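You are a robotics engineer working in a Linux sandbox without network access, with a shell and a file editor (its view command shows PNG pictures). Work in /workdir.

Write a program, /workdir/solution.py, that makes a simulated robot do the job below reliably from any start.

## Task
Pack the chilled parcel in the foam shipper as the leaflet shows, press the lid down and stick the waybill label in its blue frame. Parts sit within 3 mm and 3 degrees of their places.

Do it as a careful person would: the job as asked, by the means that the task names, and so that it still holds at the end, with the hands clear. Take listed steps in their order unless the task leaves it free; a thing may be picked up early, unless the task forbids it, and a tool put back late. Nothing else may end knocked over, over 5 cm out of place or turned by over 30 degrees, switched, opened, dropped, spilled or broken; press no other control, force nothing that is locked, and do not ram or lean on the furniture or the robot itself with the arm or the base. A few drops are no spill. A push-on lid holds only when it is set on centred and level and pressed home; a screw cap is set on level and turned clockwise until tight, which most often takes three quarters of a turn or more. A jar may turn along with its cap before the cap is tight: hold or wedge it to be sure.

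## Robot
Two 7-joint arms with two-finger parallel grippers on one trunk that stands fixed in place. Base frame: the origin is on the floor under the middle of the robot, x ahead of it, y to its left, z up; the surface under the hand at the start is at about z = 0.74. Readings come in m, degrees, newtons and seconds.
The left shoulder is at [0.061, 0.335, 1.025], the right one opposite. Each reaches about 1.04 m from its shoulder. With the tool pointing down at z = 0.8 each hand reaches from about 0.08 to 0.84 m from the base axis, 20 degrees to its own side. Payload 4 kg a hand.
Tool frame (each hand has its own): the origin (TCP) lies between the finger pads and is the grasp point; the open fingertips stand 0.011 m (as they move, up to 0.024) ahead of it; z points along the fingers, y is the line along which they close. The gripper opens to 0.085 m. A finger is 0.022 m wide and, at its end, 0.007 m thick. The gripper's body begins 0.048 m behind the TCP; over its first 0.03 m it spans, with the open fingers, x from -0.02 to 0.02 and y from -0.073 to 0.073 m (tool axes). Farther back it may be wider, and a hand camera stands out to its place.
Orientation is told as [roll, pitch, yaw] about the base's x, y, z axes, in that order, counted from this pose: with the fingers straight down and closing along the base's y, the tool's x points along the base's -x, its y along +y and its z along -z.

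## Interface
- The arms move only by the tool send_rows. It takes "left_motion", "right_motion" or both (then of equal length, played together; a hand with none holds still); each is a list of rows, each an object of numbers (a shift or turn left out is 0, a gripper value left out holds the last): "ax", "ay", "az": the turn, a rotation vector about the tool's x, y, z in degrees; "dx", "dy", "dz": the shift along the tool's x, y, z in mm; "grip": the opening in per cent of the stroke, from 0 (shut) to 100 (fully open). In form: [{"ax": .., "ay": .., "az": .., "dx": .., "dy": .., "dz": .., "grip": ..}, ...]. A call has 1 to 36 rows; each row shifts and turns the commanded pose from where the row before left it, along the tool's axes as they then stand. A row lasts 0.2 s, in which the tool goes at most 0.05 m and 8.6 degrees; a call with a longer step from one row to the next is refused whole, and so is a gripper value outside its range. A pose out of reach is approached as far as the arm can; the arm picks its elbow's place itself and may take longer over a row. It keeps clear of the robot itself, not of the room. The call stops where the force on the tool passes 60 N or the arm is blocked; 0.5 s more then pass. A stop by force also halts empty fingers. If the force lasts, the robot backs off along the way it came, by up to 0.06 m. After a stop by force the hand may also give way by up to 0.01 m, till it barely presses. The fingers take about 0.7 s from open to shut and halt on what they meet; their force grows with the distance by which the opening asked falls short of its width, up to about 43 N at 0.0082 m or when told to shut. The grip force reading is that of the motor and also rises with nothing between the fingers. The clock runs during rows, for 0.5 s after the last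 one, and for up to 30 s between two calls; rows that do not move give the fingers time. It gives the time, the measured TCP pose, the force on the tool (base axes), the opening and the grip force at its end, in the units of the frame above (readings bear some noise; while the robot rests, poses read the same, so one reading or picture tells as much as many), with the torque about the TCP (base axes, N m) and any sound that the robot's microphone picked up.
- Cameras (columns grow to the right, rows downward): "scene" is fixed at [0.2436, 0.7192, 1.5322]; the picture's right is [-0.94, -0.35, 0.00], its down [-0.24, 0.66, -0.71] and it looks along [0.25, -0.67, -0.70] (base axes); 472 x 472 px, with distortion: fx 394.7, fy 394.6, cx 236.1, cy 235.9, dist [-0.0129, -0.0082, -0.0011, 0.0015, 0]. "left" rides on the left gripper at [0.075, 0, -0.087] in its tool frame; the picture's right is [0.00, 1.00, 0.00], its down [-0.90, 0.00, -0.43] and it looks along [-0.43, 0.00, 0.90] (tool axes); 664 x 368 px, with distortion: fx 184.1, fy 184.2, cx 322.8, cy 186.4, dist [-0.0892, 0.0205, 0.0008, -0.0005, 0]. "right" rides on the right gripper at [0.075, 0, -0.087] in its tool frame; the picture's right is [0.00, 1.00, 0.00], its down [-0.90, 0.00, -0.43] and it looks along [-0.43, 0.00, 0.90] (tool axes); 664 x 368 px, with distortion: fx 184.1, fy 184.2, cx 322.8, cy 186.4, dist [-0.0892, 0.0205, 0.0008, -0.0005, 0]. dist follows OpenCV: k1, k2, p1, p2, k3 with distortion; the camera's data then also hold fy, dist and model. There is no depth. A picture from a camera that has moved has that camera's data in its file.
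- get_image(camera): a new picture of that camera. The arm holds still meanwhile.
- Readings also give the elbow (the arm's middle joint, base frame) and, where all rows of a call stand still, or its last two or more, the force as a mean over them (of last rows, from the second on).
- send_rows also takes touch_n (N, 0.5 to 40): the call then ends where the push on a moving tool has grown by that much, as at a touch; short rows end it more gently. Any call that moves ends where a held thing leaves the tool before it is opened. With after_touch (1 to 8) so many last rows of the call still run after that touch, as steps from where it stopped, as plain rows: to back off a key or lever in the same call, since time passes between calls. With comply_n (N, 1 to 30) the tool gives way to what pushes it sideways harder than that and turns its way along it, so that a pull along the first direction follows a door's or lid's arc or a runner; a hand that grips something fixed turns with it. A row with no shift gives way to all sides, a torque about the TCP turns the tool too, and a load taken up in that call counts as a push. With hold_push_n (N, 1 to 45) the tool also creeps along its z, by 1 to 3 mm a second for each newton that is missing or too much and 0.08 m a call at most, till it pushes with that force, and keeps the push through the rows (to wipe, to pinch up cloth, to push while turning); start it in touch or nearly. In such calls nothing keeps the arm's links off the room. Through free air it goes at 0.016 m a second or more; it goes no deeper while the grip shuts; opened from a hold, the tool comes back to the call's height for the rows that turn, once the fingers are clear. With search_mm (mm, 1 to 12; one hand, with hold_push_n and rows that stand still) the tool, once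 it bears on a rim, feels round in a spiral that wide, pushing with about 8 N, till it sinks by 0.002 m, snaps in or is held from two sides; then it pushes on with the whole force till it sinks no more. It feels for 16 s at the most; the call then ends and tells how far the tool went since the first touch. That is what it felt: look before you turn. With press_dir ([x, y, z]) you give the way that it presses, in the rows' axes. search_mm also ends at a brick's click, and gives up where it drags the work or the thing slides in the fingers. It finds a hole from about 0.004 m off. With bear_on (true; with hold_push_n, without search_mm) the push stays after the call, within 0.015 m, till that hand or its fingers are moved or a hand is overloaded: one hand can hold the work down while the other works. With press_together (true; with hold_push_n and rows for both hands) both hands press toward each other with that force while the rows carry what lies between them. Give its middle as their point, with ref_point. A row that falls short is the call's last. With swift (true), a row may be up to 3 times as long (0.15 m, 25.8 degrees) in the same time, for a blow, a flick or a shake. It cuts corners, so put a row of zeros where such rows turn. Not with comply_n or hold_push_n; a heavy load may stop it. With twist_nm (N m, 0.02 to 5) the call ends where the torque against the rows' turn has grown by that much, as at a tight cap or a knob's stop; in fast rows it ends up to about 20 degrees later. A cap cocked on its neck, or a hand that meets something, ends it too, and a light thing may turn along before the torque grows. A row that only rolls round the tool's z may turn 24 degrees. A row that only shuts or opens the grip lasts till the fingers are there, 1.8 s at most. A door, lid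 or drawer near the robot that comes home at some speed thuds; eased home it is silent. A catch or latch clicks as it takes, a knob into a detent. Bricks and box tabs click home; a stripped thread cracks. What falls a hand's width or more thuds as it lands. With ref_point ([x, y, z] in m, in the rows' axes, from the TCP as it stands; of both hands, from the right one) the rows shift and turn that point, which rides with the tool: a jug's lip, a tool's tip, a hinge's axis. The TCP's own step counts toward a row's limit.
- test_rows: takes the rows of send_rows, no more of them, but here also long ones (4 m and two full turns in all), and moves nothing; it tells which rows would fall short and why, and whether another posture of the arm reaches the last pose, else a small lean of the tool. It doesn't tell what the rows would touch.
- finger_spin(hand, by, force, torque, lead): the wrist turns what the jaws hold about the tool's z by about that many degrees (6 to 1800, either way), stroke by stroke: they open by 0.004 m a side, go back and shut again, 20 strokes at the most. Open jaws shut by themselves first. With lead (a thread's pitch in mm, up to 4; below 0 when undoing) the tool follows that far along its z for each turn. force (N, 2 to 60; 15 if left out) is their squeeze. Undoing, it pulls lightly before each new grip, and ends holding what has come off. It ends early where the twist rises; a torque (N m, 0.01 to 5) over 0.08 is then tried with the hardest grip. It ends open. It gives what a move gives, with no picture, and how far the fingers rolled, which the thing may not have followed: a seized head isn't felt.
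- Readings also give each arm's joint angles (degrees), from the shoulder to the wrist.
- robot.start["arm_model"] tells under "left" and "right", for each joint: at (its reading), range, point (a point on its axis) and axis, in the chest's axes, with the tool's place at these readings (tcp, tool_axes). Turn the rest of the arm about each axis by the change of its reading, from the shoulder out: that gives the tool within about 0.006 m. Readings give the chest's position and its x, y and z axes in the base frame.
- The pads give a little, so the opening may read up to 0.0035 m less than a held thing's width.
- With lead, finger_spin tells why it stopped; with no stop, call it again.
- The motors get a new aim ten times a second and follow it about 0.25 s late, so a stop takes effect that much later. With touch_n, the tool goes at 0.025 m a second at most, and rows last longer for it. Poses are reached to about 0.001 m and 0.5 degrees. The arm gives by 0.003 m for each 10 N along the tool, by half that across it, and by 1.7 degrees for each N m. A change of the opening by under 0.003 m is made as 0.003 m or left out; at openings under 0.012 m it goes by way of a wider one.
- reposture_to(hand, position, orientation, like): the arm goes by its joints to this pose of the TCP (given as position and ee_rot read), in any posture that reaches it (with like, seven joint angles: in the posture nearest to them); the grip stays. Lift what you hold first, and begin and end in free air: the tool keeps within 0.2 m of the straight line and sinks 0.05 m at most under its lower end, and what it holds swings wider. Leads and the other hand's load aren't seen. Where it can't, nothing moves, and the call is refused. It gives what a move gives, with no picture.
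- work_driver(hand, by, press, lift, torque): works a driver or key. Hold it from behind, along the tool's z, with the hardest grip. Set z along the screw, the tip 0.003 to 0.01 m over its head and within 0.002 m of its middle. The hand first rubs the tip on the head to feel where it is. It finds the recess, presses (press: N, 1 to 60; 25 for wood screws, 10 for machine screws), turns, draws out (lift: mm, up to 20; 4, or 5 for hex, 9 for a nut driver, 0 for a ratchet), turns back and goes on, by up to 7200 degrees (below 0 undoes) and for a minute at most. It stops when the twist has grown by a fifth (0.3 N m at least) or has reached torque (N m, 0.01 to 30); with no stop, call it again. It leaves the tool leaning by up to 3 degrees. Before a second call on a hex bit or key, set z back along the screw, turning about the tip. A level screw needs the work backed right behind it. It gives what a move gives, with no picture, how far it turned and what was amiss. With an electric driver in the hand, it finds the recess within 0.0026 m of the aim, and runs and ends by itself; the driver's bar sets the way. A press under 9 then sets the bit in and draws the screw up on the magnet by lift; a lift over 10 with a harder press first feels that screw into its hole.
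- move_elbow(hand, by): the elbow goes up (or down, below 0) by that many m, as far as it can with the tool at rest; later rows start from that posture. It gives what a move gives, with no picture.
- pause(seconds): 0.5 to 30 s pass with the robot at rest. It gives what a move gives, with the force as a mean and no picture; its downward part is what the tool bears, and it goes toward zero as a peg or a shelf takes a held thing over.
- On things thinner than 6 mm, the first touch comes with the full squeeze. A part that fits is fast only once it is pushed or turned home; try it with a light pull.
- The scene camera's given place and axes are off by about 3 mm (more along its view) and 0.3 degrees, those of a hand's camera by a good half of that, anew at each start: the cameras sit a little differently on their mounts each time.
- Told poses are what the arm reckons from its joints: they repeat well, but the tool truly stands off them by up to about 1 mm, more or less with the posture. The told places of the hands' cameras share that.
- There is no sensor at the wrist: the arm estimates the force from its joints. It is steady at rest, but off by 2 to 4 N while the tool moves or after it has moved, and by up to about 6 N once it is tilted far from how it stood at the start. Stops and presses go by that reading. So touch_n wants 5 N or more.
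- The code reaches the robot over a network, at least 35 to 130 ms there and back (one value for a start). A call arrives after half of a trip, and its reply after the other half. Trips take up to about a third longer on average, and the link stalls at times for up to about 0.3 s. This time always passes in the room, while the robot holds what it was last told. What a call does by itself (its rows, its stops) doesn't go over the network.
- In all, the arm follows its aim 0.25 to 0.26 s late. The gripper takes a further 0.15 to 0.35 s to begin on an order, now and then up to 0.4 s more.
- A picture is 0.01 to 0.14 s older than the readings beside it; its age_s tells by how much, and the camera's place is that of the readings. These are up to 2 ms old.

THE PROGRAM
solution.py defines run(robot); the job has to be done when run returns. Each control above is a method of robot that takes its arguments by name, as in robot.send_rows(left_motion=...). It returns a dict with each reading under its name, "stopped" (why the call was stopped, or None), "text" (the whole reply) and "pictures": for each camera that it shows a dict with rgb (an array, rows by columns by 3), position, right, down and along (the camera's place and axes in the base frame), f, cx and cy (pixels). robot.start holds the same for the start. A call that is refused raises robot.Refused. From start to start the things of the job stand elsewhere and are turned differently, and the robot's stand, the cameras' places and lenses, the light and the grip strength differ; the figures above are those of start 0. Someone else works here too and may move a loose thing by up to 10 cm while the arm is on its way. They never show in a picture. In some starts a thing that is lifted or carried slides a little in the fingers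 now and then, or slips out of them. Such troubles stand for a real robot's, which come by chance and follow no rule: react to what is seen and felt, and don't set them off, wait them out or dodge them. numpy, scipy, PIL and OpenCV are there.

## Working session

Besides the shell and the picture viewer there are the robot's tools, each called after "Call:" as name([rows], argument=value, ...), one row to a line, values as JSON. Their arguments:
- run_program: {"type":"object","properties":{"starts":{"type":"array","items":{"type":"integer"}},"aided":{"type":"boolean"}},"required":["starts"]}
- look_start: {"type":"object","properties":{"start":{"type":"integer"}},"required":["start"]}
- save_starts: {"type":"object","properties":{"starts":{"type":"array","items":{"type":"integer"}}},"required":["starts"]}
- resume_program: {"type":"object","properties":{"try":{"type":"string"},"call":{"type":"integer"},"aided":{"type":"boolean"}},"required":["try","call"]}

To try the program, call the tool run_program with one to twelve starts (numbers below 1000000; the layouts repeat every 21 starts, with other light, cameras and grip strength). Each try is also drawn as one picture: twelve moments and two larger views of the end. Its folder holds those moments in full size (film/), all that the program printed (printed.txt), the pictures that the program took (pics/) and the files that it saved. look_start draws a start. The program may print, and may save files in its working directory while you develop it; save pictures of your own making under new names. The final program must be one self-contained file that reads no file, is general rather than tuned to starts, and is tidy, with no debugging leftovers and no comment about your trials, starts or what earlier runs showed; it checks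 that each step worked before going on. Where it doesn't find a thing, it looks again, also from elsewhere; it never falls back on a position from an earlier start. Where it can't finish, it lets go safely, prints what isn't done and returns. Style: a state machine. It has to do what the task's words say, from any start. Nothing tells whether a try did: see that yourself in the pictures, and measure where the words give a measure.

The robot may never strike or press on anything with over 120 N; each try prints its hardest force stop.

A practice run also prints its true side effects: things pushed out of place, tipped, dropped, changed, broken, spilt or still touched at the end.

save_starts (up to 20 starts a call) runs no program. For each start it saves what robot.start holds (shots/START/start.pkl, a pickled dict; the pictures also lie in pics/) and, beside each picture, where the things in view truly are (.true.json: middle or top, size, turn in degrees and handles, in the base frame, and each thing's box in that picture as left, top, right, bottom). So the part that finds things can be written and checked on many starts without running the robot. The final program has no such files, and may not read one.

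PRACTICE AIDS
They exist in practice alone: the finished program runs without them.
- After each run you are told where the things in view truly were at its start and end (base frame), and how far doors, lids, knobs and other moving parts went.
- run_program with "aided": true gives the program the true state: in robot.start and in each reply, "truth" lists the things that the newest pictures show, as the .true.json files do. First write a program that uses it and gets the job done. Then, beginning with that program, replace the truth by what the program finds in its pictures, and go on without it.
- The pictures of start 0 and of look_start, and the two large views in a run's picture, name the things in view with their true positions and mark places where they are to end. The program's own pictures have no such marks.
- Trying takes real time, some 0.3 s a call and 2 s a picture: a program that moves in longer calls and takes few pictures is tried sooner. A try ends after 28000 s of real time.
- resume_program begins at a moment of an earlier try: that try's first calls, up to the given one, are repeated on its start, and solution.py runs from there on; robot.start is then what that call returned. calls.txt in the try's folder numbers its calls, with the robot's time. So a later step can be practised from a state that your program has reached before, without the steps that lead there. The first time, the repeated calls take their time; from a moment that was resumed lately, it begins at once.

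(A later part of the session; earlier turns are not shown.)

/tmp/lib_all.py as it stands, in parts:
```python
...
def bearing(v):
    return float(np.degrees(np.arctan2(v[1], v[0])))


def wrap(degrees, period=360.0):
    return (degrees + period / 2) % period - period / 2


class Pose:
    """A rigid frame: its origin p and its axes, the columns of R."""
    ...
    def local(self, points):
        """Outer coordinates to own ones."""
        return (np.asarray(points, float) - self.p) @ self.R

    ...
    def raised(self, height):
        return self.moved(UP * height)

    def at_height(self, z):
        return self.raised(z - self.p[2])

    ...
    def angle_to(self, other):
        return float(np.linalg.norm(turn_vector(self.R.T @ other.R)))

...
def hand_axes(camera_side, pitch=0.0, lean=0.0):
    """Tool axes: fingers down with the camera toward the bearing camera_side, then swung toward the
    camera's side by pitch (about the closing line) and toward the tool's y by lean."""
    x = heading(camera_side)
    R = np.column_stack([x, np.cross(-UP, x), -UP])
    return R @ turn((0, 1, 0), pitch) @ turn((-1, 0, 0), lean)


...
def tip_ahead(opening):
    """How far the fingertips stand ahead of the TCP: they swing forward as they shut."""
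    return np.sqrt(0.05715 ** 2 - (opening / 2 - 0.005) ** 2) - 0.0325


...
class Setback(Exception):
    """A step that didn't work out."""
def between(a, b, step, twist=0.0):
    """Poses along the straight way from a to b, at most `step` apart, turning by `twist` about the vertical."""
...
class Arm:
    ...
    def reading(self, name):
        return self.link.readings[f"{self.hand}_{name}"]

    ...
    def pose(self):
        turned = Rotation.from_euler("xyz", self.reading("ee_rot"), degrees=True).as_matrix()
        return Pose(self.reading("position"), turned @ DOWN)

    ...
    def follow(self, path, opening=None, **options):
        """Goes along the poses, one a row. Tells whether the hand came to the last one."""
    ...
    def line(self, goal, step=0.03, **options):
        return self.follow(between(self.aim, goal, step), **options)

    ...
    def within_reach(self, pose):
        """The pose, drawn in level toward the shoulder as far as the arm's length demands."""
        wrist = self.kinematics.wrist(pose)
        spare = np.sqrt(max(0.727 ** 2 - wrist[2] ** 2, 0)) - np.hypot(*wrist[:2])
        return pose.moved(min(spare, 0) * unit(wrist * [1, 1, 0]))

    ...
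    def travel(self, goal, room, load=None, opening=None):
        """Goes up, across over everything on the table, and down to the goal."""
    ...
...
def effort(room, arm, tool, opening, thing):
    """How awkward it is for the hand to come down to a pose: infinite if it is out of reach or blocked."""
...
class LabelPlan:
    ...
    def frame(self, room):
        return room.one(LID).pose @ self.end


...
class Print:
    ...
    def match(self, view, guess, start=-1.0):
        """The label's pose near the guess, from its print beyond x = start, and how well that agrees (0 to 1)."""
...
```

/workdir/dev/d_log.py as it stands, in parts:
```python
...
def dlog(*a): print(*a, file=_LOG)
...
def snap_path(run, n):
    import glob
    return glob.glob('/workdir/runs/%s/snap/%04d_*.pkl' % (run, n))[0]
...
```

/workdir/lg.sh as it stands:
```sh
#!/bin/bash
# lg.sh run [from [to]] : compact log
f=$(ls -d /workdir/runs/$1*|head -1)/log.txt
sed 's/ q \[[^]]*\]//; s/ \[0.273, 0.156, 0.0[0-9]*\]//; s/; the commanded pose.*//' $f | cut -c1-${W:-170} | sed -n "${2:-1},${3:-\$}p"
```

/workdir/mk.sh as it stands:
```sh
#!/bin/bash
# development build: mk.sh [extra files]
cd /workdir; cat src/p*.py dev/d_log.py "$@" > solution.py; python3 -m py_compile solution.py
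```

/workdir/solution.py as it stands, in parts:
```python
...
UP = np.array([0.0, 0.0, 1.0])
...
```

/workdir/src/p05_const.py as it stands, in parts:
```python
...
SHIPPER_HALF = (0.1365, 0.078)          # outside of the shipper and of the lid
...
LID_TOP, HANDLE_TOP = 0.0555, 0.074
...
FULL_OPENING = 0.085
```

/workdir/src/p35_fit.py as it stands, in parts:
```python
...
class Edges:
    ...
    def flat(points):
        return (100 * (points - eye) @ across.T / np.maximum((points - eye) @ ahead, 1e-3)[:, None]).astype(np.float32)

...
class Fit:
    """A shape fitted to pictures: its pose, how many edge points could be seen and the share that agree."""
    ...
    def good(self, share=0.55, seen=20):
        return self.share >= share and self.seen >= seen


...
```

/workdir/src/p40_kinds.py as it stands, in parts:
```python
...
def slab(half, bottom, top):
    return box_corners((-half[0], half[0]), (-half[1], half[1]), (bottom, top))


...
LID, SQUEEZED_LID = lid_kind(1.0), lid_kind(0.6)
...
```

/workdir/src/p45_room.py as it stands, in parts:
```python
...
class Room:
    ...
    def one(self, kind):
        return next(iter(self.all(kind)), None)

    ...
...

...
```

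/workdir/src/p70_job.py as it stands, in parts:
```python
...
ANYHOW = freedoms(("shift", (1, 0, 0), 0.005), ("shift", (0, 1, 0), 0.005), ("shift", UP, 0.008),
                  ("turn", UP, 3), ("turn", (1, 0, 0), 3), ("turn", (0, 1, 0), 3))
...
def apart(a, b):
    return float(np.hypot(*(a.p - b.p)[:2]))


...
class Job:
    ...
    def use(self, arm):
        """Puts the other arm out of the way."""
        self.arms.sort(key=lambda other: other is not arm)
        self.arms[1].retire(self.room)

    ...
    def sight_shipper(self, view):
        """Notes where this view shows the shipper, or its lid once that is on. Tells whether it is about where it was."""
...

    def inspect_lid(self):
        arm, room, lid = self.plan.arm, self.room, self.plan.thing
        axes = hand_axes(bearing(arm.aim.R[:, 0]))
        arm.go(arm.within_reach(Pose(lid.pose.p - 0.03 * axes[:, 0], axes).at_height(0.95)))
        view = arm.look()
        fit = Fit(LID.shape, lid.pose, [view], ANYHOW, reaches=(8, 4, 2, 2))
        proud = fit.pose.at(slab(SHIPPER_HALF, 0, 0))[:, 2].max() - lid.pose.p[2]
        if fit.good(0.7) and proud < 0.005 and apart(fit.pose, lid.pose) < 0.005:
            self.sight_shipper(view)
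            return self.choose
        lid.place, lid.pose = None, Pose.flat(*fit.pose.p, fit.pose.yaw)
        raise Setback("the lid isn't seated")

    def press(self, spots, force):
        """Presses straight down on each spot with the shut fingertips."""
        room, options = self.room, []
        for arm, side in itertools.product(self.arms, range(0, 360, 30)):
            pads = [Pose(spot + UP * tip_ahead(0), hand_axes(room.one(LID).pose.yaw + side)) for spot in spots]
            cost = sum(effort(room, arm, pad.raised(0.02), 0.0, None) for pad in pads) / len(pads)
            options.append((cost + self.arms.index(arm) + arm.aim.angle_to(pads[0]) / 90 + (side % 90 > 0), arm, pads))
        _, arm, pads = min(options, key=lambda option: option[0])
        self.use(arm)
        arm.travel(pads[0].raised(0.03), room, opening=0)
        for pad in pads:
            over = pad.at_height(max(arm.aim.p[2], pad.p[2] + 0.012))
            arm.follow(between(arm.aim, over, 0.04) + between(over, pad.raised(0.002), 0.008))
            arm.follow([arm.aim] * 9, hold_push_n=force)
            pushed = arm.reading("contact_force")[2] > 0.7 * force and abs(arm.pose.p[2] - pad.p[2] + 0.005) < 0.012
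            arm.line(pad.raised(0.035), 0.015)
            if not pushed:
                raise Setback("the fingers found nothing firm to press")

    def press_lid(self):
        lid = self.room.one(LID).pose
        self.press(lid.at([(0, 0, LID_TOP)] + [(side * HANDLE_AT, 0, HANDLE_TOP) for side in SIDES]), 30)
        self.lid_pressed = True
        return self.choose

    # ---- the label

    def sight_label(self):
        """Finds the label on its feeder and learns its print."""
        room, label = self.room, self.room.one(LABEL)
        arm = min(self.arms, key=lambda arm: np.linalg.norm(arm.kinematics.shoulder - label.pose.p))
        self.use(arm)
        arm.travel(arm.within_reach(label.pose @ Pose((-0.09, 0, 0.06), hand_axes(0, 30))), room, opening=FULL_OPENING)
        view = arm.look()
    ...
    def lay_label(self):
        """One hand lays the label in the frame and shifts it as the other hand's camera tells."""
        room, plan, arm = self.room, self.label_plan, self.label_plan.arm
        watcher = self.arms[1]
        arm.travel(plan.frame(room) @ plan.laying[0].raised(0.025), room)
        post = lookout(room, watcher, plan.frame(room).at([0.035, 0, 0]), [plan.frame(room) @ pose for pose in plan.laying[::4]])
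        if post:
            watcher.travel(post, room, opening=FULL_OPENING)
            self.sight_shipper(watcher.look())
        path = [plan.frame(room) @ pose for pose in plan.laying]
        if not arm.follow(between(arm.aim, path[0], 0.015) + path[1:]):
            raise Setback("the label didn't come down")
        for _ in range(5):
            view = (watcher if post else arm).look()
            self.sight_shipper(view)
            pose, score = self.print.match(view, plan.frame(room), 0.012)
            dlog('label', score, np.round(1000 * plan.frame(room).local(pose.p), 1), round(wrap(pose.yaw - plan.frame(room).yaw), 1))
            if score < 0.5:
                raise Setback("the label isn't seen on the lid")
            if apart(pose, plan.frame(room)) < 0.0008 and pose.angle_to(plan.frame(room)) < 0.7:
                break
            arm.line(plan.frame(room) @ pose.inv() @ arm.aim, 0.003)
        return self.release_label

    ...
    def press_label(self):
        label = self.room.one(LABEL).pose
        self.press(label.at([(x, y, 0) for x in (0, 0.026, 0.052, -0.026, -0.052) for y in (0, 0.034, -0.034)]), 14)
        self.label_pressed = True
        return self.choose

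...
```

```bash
    def at(self, place):
        return next((thing for thing in self.things if thing.place is place), None)

    def in_shipper(self, pose):
        return bool((np.abs(self.one(SHIPPER).pose.local(pose.p)[:2]) < SHIPPER_HALF).all())

    def move(self, thing, pose):''')
f='/workdir/src/p50_arm.py'
sub(f,'self.mount, self.gain = Pose(), 1.0','self.mount, self.gain, self.calibrated = Pose(), 1.0, False')
s=open(f).read(); a=s.index('    def view(self, picture)')
open(f,'w').write(s[:a]+'''    def retire(self, room):
        if not self.is_at(self.rest, 0.01, 5):
            self.travel(self.rest, room, opening=FULL_OPENING)

    def look(self, load=None):
        """A new view, without the fingers and what they carry."""
        view = View(self.link.robot.get_image(camera=self.hand)["pictures"][self.hand], self.mount, self.gain)
        view.hide_fingers(self.pose, self.width)
        if load:
            view.hide(load.held_corners())
        return view
''')
f='/workdir/src/p60_plan.py'
sub(f,'''    def target(self, room):''','''    def held_kind(self):
        return SQUEEZED_LID if self.thing.kind is LID and self.arm.width < 0.06 else self.thing.kind

    def held_corners(self):
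        return (self.arm.pose @ self.in_hand).at(self.held_kind().corners)

    def target(self, room):''')
f='/workdir/src/p70_job.py'
sub(f,'''        self.check_hold(arm.look())
        if plan.place.packed and not self.sight_shipper(self.hidden(self.seen)):''','''        view = arm.look()
        self.check_hold(view)
        view.hide(plan.held_corners())
        if plan.place.packed and not self.sight_shipper(view):''')
sub(f,'''    def hidden(self, view):
        view.hide(self.plan.held_corners())
        return view

''','')
sub(f,"        self.seen = view\n","")
f='/workdir/dev/d_log.py'
s=open(f).read()
s=s.replace("""            else:
                h = kw.get('hand')""","""            elif name == 'test_rows':
                if 'fall short' in r['text']: dlog('  #%d test' % s.n, r['text'][:230])
            else:
                h = kw.get('hand')""")
s=s.replace("""        if s.truth and plan:
            th = plan.thing; held = s.state in ('carry', 'insert', 'take', 'seek_shipper') ""","""        if s.truth and not plan and job.room.one(LID) and job.room.one(LID).place:
            T = {t['name']: t for t in s.truth}; a, b = T.get('waybill label'), T.get('foam lid')
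            if a and b:
                fr = job.label_plan.frame(job.room).R if job.label_plan else np.eye(3)
                msg += ' | label-lid %s yaw %.1f tilt %s z %s lid tilt %s' % (r1((np.array(a['centre']) - b['centre']) @ fr), wrap(a['yaw'] + 90 - b['yaw'], 180), a['tilt'], a['foot_top_z'], b['tilt'])
        if s.truth and s.state in ('recover', 'seek'): tr(s, NAMES.get(plan.thing.kind) if plan else '')
        if s.truth and plan:
            th = plan.thing; held = s.state in ('carry', 'insert', 'take', 'seek_shipper') """)
s=s.replace("""    caller = sys._getframe(1).f_code.co_name
    if caller not in ('find', '<listcomp>', 'racked'):
        R = sys._getframe(1).f_locals['tool'].R if caller == 'check_hold' else np.eye(3)
        dlog('     fit[%s] share %.2f n%d shift %s turn %.1f' % (caller, self.share, self.seen, r1((self.pose.p - guess.p) @ R), self.pose.angle_to(guess)))""",
"""    fr = sys._getframe(1)
    if fr.f_code.co_name == '<genexpr>': fr = sys._getframe(2)
    caller = fr.f_code.co_name
    if caller not in ('find', '<listcomp>', 'racked'):
        R = fr.f_locals['tool'].R if caller == 'check_hold' else np.eye(3)
        if caller == 'check_hold': guess = fr.f_locals['held']
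        dlog('     fit[%s] share %.2f n%d shift %s turn %.1f' % (caller, self.share, self.seen, r1((self.pose.p - guess.p) @ R), self.pose.angle_to(guess)))""")
s=s.replace("""        if isinstance(o, Link): return""","""        if o is LABEL_PLACE: return ('labelplace', 0)
        if isinstance(o, View): return ('none', 0)
        if isinstance(o, Link): return""")
s=s.replace("PACKING[p[1]] if p[0] == 'place' else s.link","PACKING[p[1]] if p[0] == 'place' else LABEL_PLACE if p[0] == 'labelplace' else None if p[0] == 'none' else s.link")
s=s.replace("STATE_NAMES = 'survey choose approach take carry insert inspect press_lid recover seek_shipper take_label'.split()\nSNAP_STATES = 'choose press_lid recover take_label'.split()",
"STATE_NAMES = 'survey take_stock seek choose approach take carry insert set_lid let_go inspect inspect_lid press_lid recover seek_shipper sight_label pinch_label lay_label release_label press_label finish give_up'.split()\nSNAP_STATES = 'choose recover seek pinch_label lay_label'.split()")
s=s.replace("""        job.__dict__.update(u.load())
""","""        job.__dict__.update(dict(views={}, label_plan=None, print=None, lid_pressed=False, label_pressed=False, surveys=1)); job.__dict__.update(u.load()); job.link = link
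        for a in job.arms: a.calibrated = True
""")
open(f,'w').write(s)
f='/workdir/dev/off.py'
s=open(f).read().replace("PACKING[p[1]] if p[0]=='place' else None","PACKING[p[1]] if p[0]=='place' else LABEL_PLACE if p[0]=='labelplace' else None"); open(f,'w').write(s)
E
cat > dev/t8.py <<'E'
from off import *
P=load_pics('018'); S=load_snap('009_start3'); A={a.hand:a for a in S['arms']}
def V(P,n): l=P[n]; return mkview(l,A[l[1]].mount,A[l[1]].gain)
Q=load_pics('009_start3')
def lp(t):
    p=tpose(t); return p if p.R[0,0]>0 else p@Pose.flat(0,0,0,180)
L=lp([t for t in start_truth(3) if t['name']=='waybill label'][0]).at_height(TABLE+LABEL_LEVEL)
ims=[]
for n in list(Q)[:14]:
    v=V(Q,n); f=Fit(LABEL.shape,L,[v]); print(n,Q[n][1],f.share,f.seen,L.local(f.pose.p)*1000,f.pose.yaw-L.yaw)
    if f.share>0.9 and f.seen>90: pr=Print(v,f.pose); ims.append(pr.ink)
for n in (290,293,294,309,318,321,322):
    v=V(P,n); T={t['name']:t for t in P[n][4]}; lid=tpose(T['foam lid']); lid=Fit(LID.shape,lid,[v]).pose; fr=lid.raised(LID_TOP)
    t0=time.time(); pose,sc=pr.match(v,fr,0.012); print(n,P[n][1],round(sc,2),fr.local(pose.p)*1000,pose.yaw-fr.yaw,'true',(np.array(T['waybill label']['centre'])-T['foam lid']['centre'])@fr.R*1000,time.time()-t0)
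    ims.append(ink(v,fr,Print.HALF))
cv2.imwrite('/workdir/v/a.png',cv2.resize(255-np.clip(np.hstack(ims)*330,0,255),None,fx=1.5,fy=1.5))
E
cd dev && python3 t8.py
```

```text
3 right 1.0 66 [ 0.1241 -0.7331  0.    ] 0.04822096327955085
5 right 0.9545454545454546 110 [ 0.4885 -1.0786  0.    ] -0.15489506596164704
8 right 0.9770114942528736 87 [ 0.2968 -1.5011  0.    ] -0.21933806301260955
10 right 0.0 0 [0. 0. 0.] 0.0
12 right 0.0 0 [0. 0. 0.] 0.0
15 right 0.0 0 [0. 0. 0.] 0.0
18 left 0.0 0 [0. 0. 0.] 0.0
20 left 0.0 0 [0. 0. 0.] 0.0
22 left 1.0 85 [-1.6345  1.7844  0.    ] 0.1879803120517969
24 left 0.9761904761904762 84 [-1.3734  1.3963  0.    ] 0.11424143482207645
26 left 0.0 0 [0. 0. 0.] 0.0
28 left 0.0 0 [0. 0. 0.] 0.0
30 left 0.0 0 [0. 0. 0.] 0.0
37 left 0.0 0 [0. 0. 0.] 0.0
290 left 0.59 [-12.1981   0.4532   0.    ] -0.24999999999999956 true [-6.9841  0.4708 36.    ] 0.056069374084472656
293 left 0.68 [-7.8072  0.4978  0.    ] 0.7500000000000009 true [-1.9303  1.1288 32.    ] 0.051032066345214844
294 right 0.96 [-4.4  0.4  0. ] 0.0 true [-2.925   1.2018 32.    ] 0.04672956466674805
309 left 0.74 [-4.6138  1.5598  0.    ] 0.5000000000000004 true [ 0.0667  0.9978 32.    ] 0.046822547912597656
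318 left 0.72 [-4.4069  1.5808  0.    ] 0.2499999999999991 true [-3.9224  1.2706 19.    ] 0.04799175262451172
321 left 0.72 [-4.4069  1.5808  0.    ] 0.24999999999999956 true [-3.9228  1.2696 19.    ] 0.04699540138244629
322 right 0.95 [-3.4069  1.5851  0.    ] 0.2499999999999991 true [-3.9227  1.2698 19.    ] 0.046486854553222656[ WARN:0@0.830] global loadsave.cpp:1063 imwrite_ Unsupported depth image for selected encoder is fallbacked to CV_8U.
```

```bash
cd /workdir && python3 - <<'E'
f='src/p70_job.py'; s=open(f).read()
s=s.replace("""            if score < 0.5:
                raise Setback("the label isn't seen""","""            p2, s2 = self.print.match(arm.look(), plan.frame(room), 0.012); dlog('own', s2, np.round(1000 * plan.frame(room).local(p2.p), 1), round(wrap(p2.yaw - plan.frame(room).yaw), 1))
            if score < 0.5:
                raise Setback("the label isn't seen""")
open(f,'w').write(s)
E
echo "RESUME=(snap_path('009_start3',257),'choose')" > dev/r1.py; ./mk.sh dev/r1.py
```

```text
(no output)
```

Call:
resume_program(try="009_start3", call=257, aided=true)

```text
start 3: the program ran to its end; ended at 731 s after 184 calls; force stops 0; side effects: none; picture: runs/022_start3/film.png
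truly, at the start (base frame, m): foam shipper middle [0.484, 0.077, 0.771], turned 4.0 degrees; long divider middle [0.763, 0.03, 0.767], turned -90.0 degrees; short divider middle [0.725, 0.03, 0.767], turned -90.0 degrees; short divider middle [0.687, 0.03, 0.767], turned -90.0 degrees; chilli sauce bottle middle [0.618, -0.098, 0.779], turned -72.0 degrees; honey bottle middle [0.698, -0.354, 0.779], turned -131.0 degrees; chilli sauce bottle middle [0.566, -0.194, 0.779], turned -36.0 degrees; chilli sauce bottle middle [0.453, -0.356, 0.779], turned 163.0 degrees; honey bottle middle [0.716, -0.128, 0.779], turned 111.0 degrees; chilli sauce bottle middle [0.425, -0.178, 0.779], turned 45.0 degrees; ice brick middle [0.335, 0.349, 0.774], turned 142.0 degrees; ice brick middle [0.623, 0.437, 0.774], turned -33.0 degrees; ice brick middle [0.378, 0.236, 0.774], turned 121.0 degrees; ice brick middle [0.857, 0.391, 0.774], turned -126.0 degrees; foam lid middle [0.588, 0.27, 0.777], turned -2.0 degrees; waybill label middle [0.718, -0.24, 0.815], turned -90.0 degrees
truly, at the end (base frame, m): foam shipper middle [0.503, 0.07, 0.771], turned 4.0 degrees; chilli sauce bottle middle [0.447, 0.034, 0.793], turned -66.0 degrees; honey bottle middle [0.505, 0.04, 0.793], turned -162.0 degrees; chilli sauce bottle middle [0.444, 0.095, 0.793], turned 110.0 degrees; ice brick middle [0.394, 0.094, 0.788], turned -176.0 degrees; ice brick middle [0.399, 0.033, 0.788], turned 4.0 degrees; foam lid middle [0.494, 0.081, 0.854], turned 5.0 degrees; waybill label middle [0.718, -0.24, 0.815], turned -90.0 degrees; platen roller middle [0.495, -0.52, 0.755], turned -90.0 degrees; print head middle [0.555, -0.5, 0.765], turned -90.0 degrees; leaflet middle [0.886, 0.094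, 0.873], turned -88.0 degrees; roll cover middle [0.66, -0.495, 0.785], turned -90.0 degrees; label feeder middle [0.736, -0.24, 0.777], turned -90.0 degrees; printer body middle [0.605, -0.723, 0.775], turned -90.0 degrees
press_lid: the fingers found nothing firm to press
press_lid: the fingers found nothing firm to press
press_lid: the fingers found nothing firm to press
press_lid: the fingers found nothing firm to press
press_lid: the fingers found nothing firm to press
press_lid: the fingers found nothing firm to press
press_lid: the fingers found nothing firm to press
press_lid: the fingers found nothing firm to press
press_lid: the fingers found nothing firm to press
press_lid: the fingers found nothing firm to press
press_lid: the fingers found nothing firm to press
press_lid: the fingers found nothing firm to press
press_lid: the fingers found nothing firm to press
press_lid: the fingers found nothing firm to press
press_lid: the fingers found nothing firm to press
gave up
```

```bash
cd /workdir && W=190 ./lg.sh 022 1 62
```

```text
== choose #257 t451.7 
== approach #257 t451.7 lid left pitch 0 lean 0 depth 17 cost 0
  #259 t455.8 send_ l n17 [0.6868, 0.266, 0.8558] F [1.3, -0.4, 0.8] w 0.0851 0.0 
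  #260 pic left | true-believed base [1.4, 0.8, 0.0] yaw -0.2 tilt 0 | shipper [1.9, 0.6] 0.2
== take #260 t455.8 
  #261 t457.2 send_ l n2 [0.6862, 0.2656, 0.8429] F [0.3, -0.1, -0.1] w 0.0851 0.1 
  #262 t458.9 send_ l n6 [0.6863, 0.2655, 0.8198] F [0.7, -0.6, -0.1] w 0.0851 0.0 
  #263 t460.9 send_ l n1 [0.6863, 0.2653, 0.822] F [1.5, 0.4, 2.5] w 0.049 26.2 
  #264 t461.8 send_ l n2 [0.6861, 0.2653, 0.8235] F [0.8, 0.3, 4.5] w 0.0414 29.7 
  #265 t463.2 send_ l n4 [0.6864, 0.2655, 0.8406] F [1.0, -0.3, -1.0] w 0.0414 28.6 
== carry #265 t463.2 
  #267 t465.5 send_ l n8 [0.5722, 0.223, 0.9377] F [0.7, -0.7, -0.6] w 0.0414 28.8 
  #268 pic left | true-believed tool [1.0, 0.3, -0.5] yaw 0.1 tilt 1 | shipper [1.9, 0.6] 0.2
     fit[check_hold] share 0.93 n44 shift [-4.1, 0.5, -4.2] turn 3.1
     fit[check_hold] share 0.93 n44 shift [-4.2, 0.5, -4.2] turn 3.1
     fit[check_hold] share 0.50 n46 shift [4.1, 0.7, 6.6] turn 1.9
     fit[sight_shipper] share 0.70 n82 shift [0.4, 0.2, 0.0] turn 0.0
== set_lid #268 t465.5 
  #269 t467.4 send_ l n6 [0.5819, 0.0833, 0.9391] F [0.9, 1.2, -0.7] w 0.0414 29.1 
  #270 t469.0 send_ l n5 [0.5822, 0.0837, 0.9241] F [1.2, -0.2, 1.2] w 0.0414 28.5 
  #271 t470.4 send_ l n4 [0.5816, 0.0836, 0.9171] F [2.5, 0.0, 1.0] w 0.0414 29.1 
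== let_go #271 t470.4 
  #272 t472.0 send_ l n1 [0.5817, 0.0836, 0.917] F [2.3, 0.0, 0.8] w 0.0847 0.1 
  #273 t473.6 send_ l n5 [0.5817, 0.0842, 0.9282] F [0.7, 0.1, -1.1] w 0.0847 0.0 
  #274 t474.4 send_ l n1 [0.5818, 0.0841, 0.9283] F [0.7, 0.1, -1.1] w 0.0847 0.1 
== inspect_lid #274 t474.4 
  #275 t476.2 send_ l n6 [0.4525, 0.0755, 0.9505] F [1.9, 1.2, -1.0] w 0.0847 0.1 
  #276 pic left | true-believed box [1.5, 0.3, 0.0] yaw 0.2 tilt 0 | shipper [1.5, 0.4] 0.2
     fit[inspect_lid] share 0.98 n265 shift [-0.3, 0.3, -0.9] turn 0.5
     fit[sight_shipper] share 0.97 n265 shift [0.1, 0.3, 0.0] turn 0.1
== choose #276 t476.2 
== press_lid #276 t476.2 
  #278 t478.1 send_ l n3 [0.4826, 0.0777, 0.9048] F [0.1, 0.0, -0.9] w 0.0 26.2 
  #279 t479.9 send_ l n6 [0.4825, 0.0776, 0.8759] F [1.4, 0.5, 0.7] w 0.0 26.4 
  #280 t482.5 send_ l n10 [0.4841, 0.0761, 0.8622] F [-2.9, 1.7, 29.9] w 0.0 24.9 
  #281 t484.1 send_ l n5 [0.4805, 0.0777, 0.8938] F [1.4, 0.9, -2.6] w 0.0 26.4 
  #282 t485.9 send_ l n6 [0.3825, 0.0697, 0.8943] F [1.9, 0.0, -0.3] w 0.0 26.0 
  #283 t488.5 send_ l n10 [0.3802, 0.0678, 0.8681] F [-5.6, 2.4, 25.6] w 0.0 25.0 
  #284 t490.1 send_ l n5 [0.3843, 0.0719, 0.9166] F [1.2, 1.6, -1.4] w 0.0 26.1 
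!! setback the fingers found nothing firm to press
== recover #284 t490.1 
  #285 t491.3 send_ l n3 [0.3844, 0.0719, 0.9499] F [0.4, 0.0, -1.6] w 0.0 25.9 
  #286 t493.1 send_ l n1 [0.3844, 0.0719, 0.9498] F [0.4, 0.0, -1.6] w 0.0851 0.0 
  #287 pic scene | label-lid [234.0, -317.0, -16.0] yaw -4.0 tilt 0 z [0.815, 0.816] lid tilt 0
== choose #287 t493.1 
== press_lid #287 t493.1 
  #289 t495.2 send_ l n4 [0.4821, 0.0772, 0.9035] F [0.8, 0.3, 0.4] w 0.0 27.7 
  #290 t497.0 send_ l n6 [0.4824, 0.0771, 0.8755] F [1.0, 0.1, 0.4] w 0.0 27.7 
  #291 t499.6 send_ l n10 [0.4839, 0.0759, 0.8621] F [-2.5, 1.8, 30.6] w 0.0 24.6 
  #292 t501.1 send_ l n5 [0.4806, 0.0779, 0.8923] F [1.4, -0.7, -1.0] w 0.0 27.7 
  #293 t502.9 send_ l n6 [0.3817, 0.0709, 0.8946] F [0.2, 1.5, 1.6] w 0.0 27.7 
  #294 t505.5 send_ l n10 [0.3804, 0.0684, 0.8708] F [-7.2, 2.7, 29.1] w 0.0 24.7 
  #295 t507.1 send_ l n5 [0.384, 0.072, 0.9154] F [1.3, 0.2, -1.1] w 0.0 27.7 
!! setback the fingers found nothing firm to press
== recover #295 t507.1 
  #296 t508.3 send_ l n3 [0.3842, 0.0722, 0.9496] F [1.5, 1.3, 0.2] w 0.0 28.0 
  #297 t510.1 send_ l n1 [0.3838, 0.0719, 0.9499] F [1.8, 1.5, -1.0] w 0.0851 0.1 
  #298 pic scene | label-lid [233.0, -317.0, -16.0] yaw -4.0 tilt 0 z [0.815, 0.816] lid tilt 0
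== choose #298 t510.1 
== press_lid #298 t510.1 
  #300 t512.2 send_ l n4 [0.4822, 0.0771, 0.9039] F [0.4, 1.2, -0.9] w 0.0 28.6 
  #301 t514.0 send_ l n6 [0.4826, 0.077, 0.8751] F [1.7, -0.1, 0.6] w 0.0 28.2 
```

```bash
cd /workdir && W=150 ./lg.sh 022 | grep "n10 \|pic" | sed -n '4,60p' | cut -c1-130
```

```text
  #280 t482.5 send_ l n10 [0.4841, 0.0761, 0.8622] F [-2.9, 1.7, 29.9] w 0.0 24.9 
  #283 t488.5 send_ l n10 [0.3802, 0.0678, 0.8681] F [-5.6, 2.4, 25.6] w 0.0 25.0 
  #287 pic scene | label-lid [234.0, -317.0, -16.0] yaw -4.0 tilt 0 z [0.815, 0.816] lid tilt 0
  #291 t499.6 send_ l n10 [0.4839, 0.0759, 0.8621] F [-2.5, 1.8, 30.6] w 0.0 24.6 
  #294 t505.5 send_ l n10 [0.3804, 0.0684, 0.8708] F [-7.2, 2.7, 29.1] w 0.0 24.7 
  #298 pic scene | label-lid [233.0, -317.0, -16.0] yaw -4.0 tilt 0 z [0.815, 0.816] lid tilt 0
  #302 t516.6 send_ l n10 [0.4839, 0.0755, 0.862] F [-4.9, 1.6, 30.4] w 0.0 24.7 
  #305 t522.6 send_ l n10 [0.3802, 0.0676, 0.874] F [-8.2, 3.3, 32.1] w 0.0 24.9 
  #309 pic scene | label-lid [231.0, -317.0, -16.0] yaw -4.0 tilt 0 z [0.815, 0.816] lid tilt 0
  #313 t533.0 send_ l n10 [0.4842, 0.0762, 0.8621] F [-3.1, 1.1, 29.2] w 0.0 25.0 
  #316 t539.0 send_ l n10 [0.3801, 0.0689, 0.874] F [-7.4, 3.3, 29.4] w 0.0 24.7 
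  #320 pic scene | label-lid [230.0, -316.0, -16.0] yaw -4.0 tilt 0 z [0.815, 0.816] lid tilt 0
  #324 t549.6 send_ l n10 [0.484, 0.0754, 0.862] F [-2.7, 3.2, 29.5] w 0.0 25.1 
  #327 t555.5 send_ l n10 [0.3789, 0.0674, 0.874] F [-11.6, 2.3, 32.8] w 0.0 25.1 
  #331 pic scene | label-lid [229.0, -316.0, -16.0] yaw -4.0 tilt 0 z [0.815, 0.816] lid tilt 0
  #335 t566.3 send_ l n10 [0.4844, 0.0757, 0.862] F [-3.4, 2.3, 29.8] w 0.0 24.9 
  #338 t572.3 send_ l n10 [0.3811, 0.0687, 0.8743] F [-6.6, 0.7, 30.0] w 0.0 24.4 
  #342 pic scene | label-lid [227.0, -315.0, -16.0] yaw -4.0 tilt 0 z [0.815, 0.816] lid tilt 0
  #346 t582.8 send_ l n10 [0.4835, 0.0762, 0.862] F [-3.3, 2.6, 30.7] w 0.0 25.4 
  #349 t588.8 send_ l n10 [0.3805, 0.0681, 0.8738] F [-5.8, 1.9, 29.3] w 0.0 24.2 
  #353 pic scene | label-lid [226.0, -315.0, -16.0] yaw -4.0 tilt 0 z [0.815, 0.816] lid tilt 0
  #357 t599.4 send_ l n10 [0.4841, 0.0759, 0.862] F [-3.2, 1.4, 29.2] w 0.0 24.3 
  #360 t605.4 send_ l n10 [0.3787, 0.068, 0.874] F [-9.3, 1.0, 28.2] w 0.0 24.6 
  #364 pic scene | label-lid [225.0, -315.0, -16.0] yaw -4.0 tilt 0 z [0.815, 0.816] lid tilt 0
  #368 t616.5 send_ l n10 [0.4845, 0.0757, 0.8622] F [-3.1, 2.5, 29.4] w 0.0 25.2 
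  #371 t622.4 send_ l n10 [0.3786, 0.0674, 0.8737] F [-10.9, 2.8, 34.7] w 0.0 24.3 
  #375 pic scene | label-lid [223.0, -314.0, -16.0] yaw -4.0 tilt 0 z [0.815, 0.816] lid tilt 0
  #379 t633.0 send_ l n10 [0.4843, 0.0752, 0.8619] F [-1.6, 3.7, 30.6] w 0.0 24.7 
  #382 t639.0 send_ l n10 [0.3784, 0.0677, 0.8733] F [-10.1, 1.2, 31.6] w 0.0 25.4 
  #386 pic scene | label-lid [222.0, -314.0, -16.0] yaw -4.0 tilt 0 z [0.815, 0.816] lid tilt 0
  #390 t650.1 send_ l n10 [0.4846, 0.0749, 0.8621] F [-3.5, 2.2, 29.4] w 0.0 25.4 
  #393 t656.1 send_ l n10 [0.3788, 0.0683, 0.8734] F [-10.8, 1.2, 29.6] w 0.0 24.9 
  #397 pic scene | label-lid [220.0, -313.0, -16.0] yaw -4.0 tilt 0 z [0.815, 0.816] lid tilt 0
  #401 t666.5 send_ l n10 [0.4838, 0.0764, 0.8621] F [-4.2, 2.2, 29.6] w 0.0 24.6 
  #404 t672.5 send_ l n10 [0.3781, 0.068, 0.8733] F [-9.3, 2.6, 29.9] w 0.0 24.5 
  #408 pic scene | label-lid [219.0, -313.0, -16.0] yaw -4.0 tilt 0 z [0.815, 0.816] lid tilt 0
  #412 t683.6 send_ l n10 [0.4837, 0.0761, 0.8622] F [-3.4, 1.9, 30.6] w 0.0 24.8 
  #415 t689.6 send_ l n10 [0.3782, 0.0677, 0.8736] F [-10.0, 3.1, 29.5] w 0.0 24.7 
  #419 pic scene | label-lid [217.0, -318.0, -21.0] yaw -6.0 tilt 0 z [0.815, 0.816] lid tilt 4
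  #423 t700.2 send_ l n10 [0.4845, 0.0769, 0.8623] F [-3.9, 1.8, 29.6] w 0.0 25.3 
  #426 t706.1 send_ l n10 [0.382, 0.071, 0.8753] F [-4.5, 5.1, 33.0] w 0.0 24.7 
  #430 pic scene | label-lid [217.0, -323.0, -20.0] yaw -5.0 tilt 0 z [0.815, 0.816] lid tilt 4
  #434 t716.6 send_ l n10 [0.4838, 0.0764, 0.862] F [-4.1, 3.6, 30.8] w 0.0 25.1 
  #437 t722.6 send_ l n10 [0.3806, 0.0695, 0.8765] F [-5.6, 3.6, 28.0] w 0.0 24.7 
  #439 t726.9 send_ l n10 [0.5841, 0.0832, 0.8953] F [2.6, 0.1, 0.7] w 0.0 27.4 
  #440 t729.5 send_ l n10 [0.5915, 0.0834, 0.8681] F [3.6, 1.1, 22.8] w 0.0 24.7 
```

View /workdir/runs/022_start3/film.png

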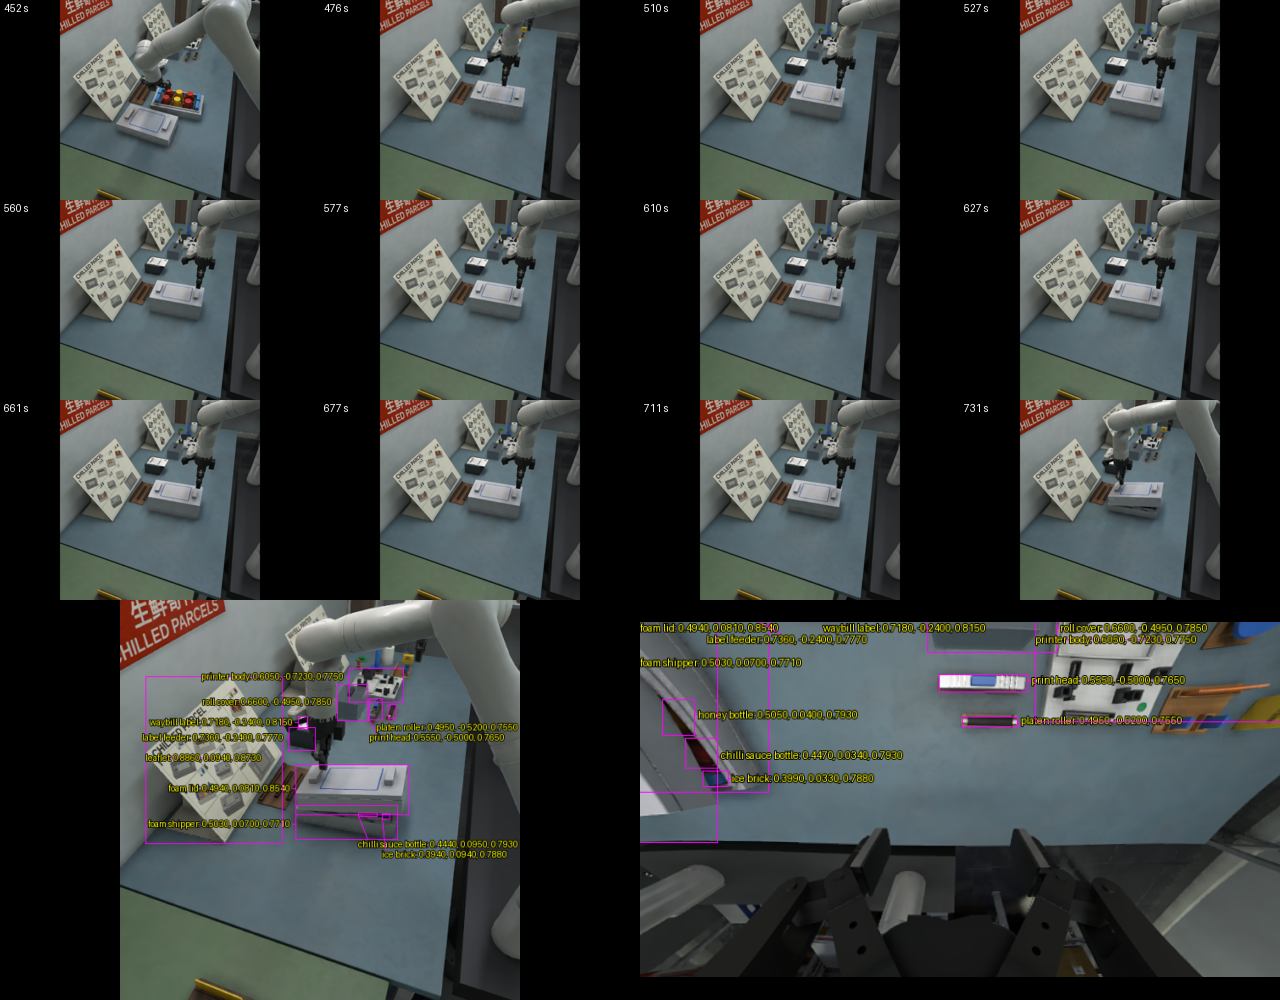

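```bash
cd /workdir && python3 - <<'E'
def sub(f,a,b):
    s=open(f).read(); assert s.count(a)==1,(f,a,s.count(a)); open(f,'w').write(s.replace(a,b))
f='src/p70_job.py'
s=open(f).read()
a=s.index('    def inspect_lid(self):'); b=s.index('    # ---- the label')
s=s[:a]+'''    def inspect_lid(self):
        arm, lid = self.arms[0], self.room.one(LID)
        axes = hand_axes(bearing(arm.aim.R[:, 0]))
        arm.go(arm.within_reach(Pose(lid.pose.p - 0.03 * axes[:, 0], axes).at_height(0.95)), opening=FULL_OPENING)
        view = arm.look()
        fit = Fit(LID.shape, lid.pose, [view], ANYHOW, reaches=(8, 4, 2, 2))
        proud = fit.pose.at(slab(SHIPPER_HALF, 0, 0))[:, 2].max() - lid.pose.p[2]
        if fit.good(0.7) and proud < 0.005 and apart(fit.pose, lid.pose) < (0.012 if self.lid_pressed else 0.005):
            self.sight_shipper(view)
            return self.choose
        lid.place, lid.pose, self.lid_pressed = None, Pose.flat(*fit.pose.p, fit.pose.yaw), False
        raise Setback("the lid isn't seated")

    def press(self, spots, forces):
        """Presses straight down on each spot of the lid with the shut fingertips."""
        room, options = self.room, []
        for arm, side in itertools.product(self.arms, range(0, 360, 30)):
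            pads = [Pose(spot + UP * tip_ahead(0), hand_axes(room.one(LID).pose.yaw + side)) for spot in spots]
            cost = sum(effort(room, arm, pad.raised(0.02), 0.0, None) for pad in pads) / len(pads)
            options.append((cost + self.arms.index(arm) + arm.aim.angle_to(pads[0]) / 90 + (side % 90 > 0), arm, pads))
        _, arm, pads = min(options, key=lambda option: option[0])
        self.use(arm)
        arm.travel(pads[0].raised(0.03), room, opening=0)
        for pad, force in zip(pads, forces):
            over = pad.at_height(max(arm.aim.p[2], pad.p[2] + 0.012))
            arm.follow(between(arm.aim, over, 0.04) + between(over, pad.raised(0.002), 0.008))
            arm.follow([arm.aim] * 9, hold_push_n=force)
            firm = arm.reading("contact_force")[2] > 0.6 * force and -0.025 < arm.pose.p[2] - pad.p[2] < 0.006
            arm.line(arm.aim.at_height(pad.p[2] + 0.035), 0.015)
            if not firm:
                raise Setback("the fingers found nothing firm to press")

    def press_lid(self):
        self.press(self.room.one(LID).pose.at([(x, 0, LID_TOP) for x in (0, 0.06, -0.06)]), (35, 18, 18))
        self.lid_pressed = True
        return self.inspect_lid

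'''+s[b:]
s=s.replace("for y in (0, 0.034, -0.034)]), 14)","for y in (0, 0.034, -0.034)]),\n                   itertools.repeat(12))")
open(f,'w').write(s)
E
cat > dev/r1.py <<'E'
RESUME=(snap_path('009_start3',257),'choose')
MOST_SETBACKS=1
E
./mk.sh dev/r1.py
```

```text
(no output)
```

Call:
resume_program(try="009_start3", call=257, aided=true)

```text
start 3: the program ran to its end; ended at 645 s after 123 calls; force stops 0; side effects: none; picture: runs/023_start3/film.png
truly, at the start (base frame, m): foam shipper middle [0.484, 0.077, 0.771], turned 4.0 degrees; long divider middle [0.763, 0.03, 0.767], turned -90.0 degrees; short divider middle [0.725, 0.03, 0.767], turned -90.0 degrees; short divider middle [0.687, 0.03, 0.767], turned -90.0 degrees; chilli sauce bottle middle [0.618, -0.098, 0.779], turned -72.0 degrees; honey bottle middle [0.698, -0.354, 0.779], turned -131.0 degrees; chilli sauce bottle middle [0.566, -0.194, 0.779], turned -36.0 degrees; chilli sauce bottle middle [0.453, -0.356, 0.779], turned 163.0 degrees; honey bottle middle [0.716, -0.128, 0.779], turned 111.0 degrees; chilli sauce bottle middle [0.425, -0.178, 0.779], turned 45.0 degrees; ice brick middle [0.335, 0.349, 0.774], turned 142.0 degrees; ice brick middle [0.623, 0.437, 0.774], turned -33.0 degrees; ice brick middle [0.378, 0.236, 0.774], turned 121.0 degrees; ice brick middle [0.857, 0.391, 0.774], turned -126.0 degrees; foam lid middle [0.588, 0.27, 0.777], turned -2.0 degrees; waybill label middle [0.718, -0.24, 0.815], turned -90.0 degrees
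truly, at the end (base frame, m): foam shipper middle [0.487, 0.075, 0.771], turned 4.0 degrees; foam lid middle [0.488, 0.075, 0.831], turned 4.0 degrees; waybill label middle [0.487, 0.075, 0.85], turned -86.0 degrees; platen roller middle [0.495, -0.52, 0.755], turned -90.0 degrees; print head middle [0.555, -0.5, 0.765], turned -90.0 degrees; roll cover middle [0.66, -0.495, 0.785], turned -90.0 degrees; leaflet middle [0.886, 0.094, 0.873], turned -88.0 degrees; printer body middle [0.605, -0.723, 0.775], turned -90.0 degrees
```

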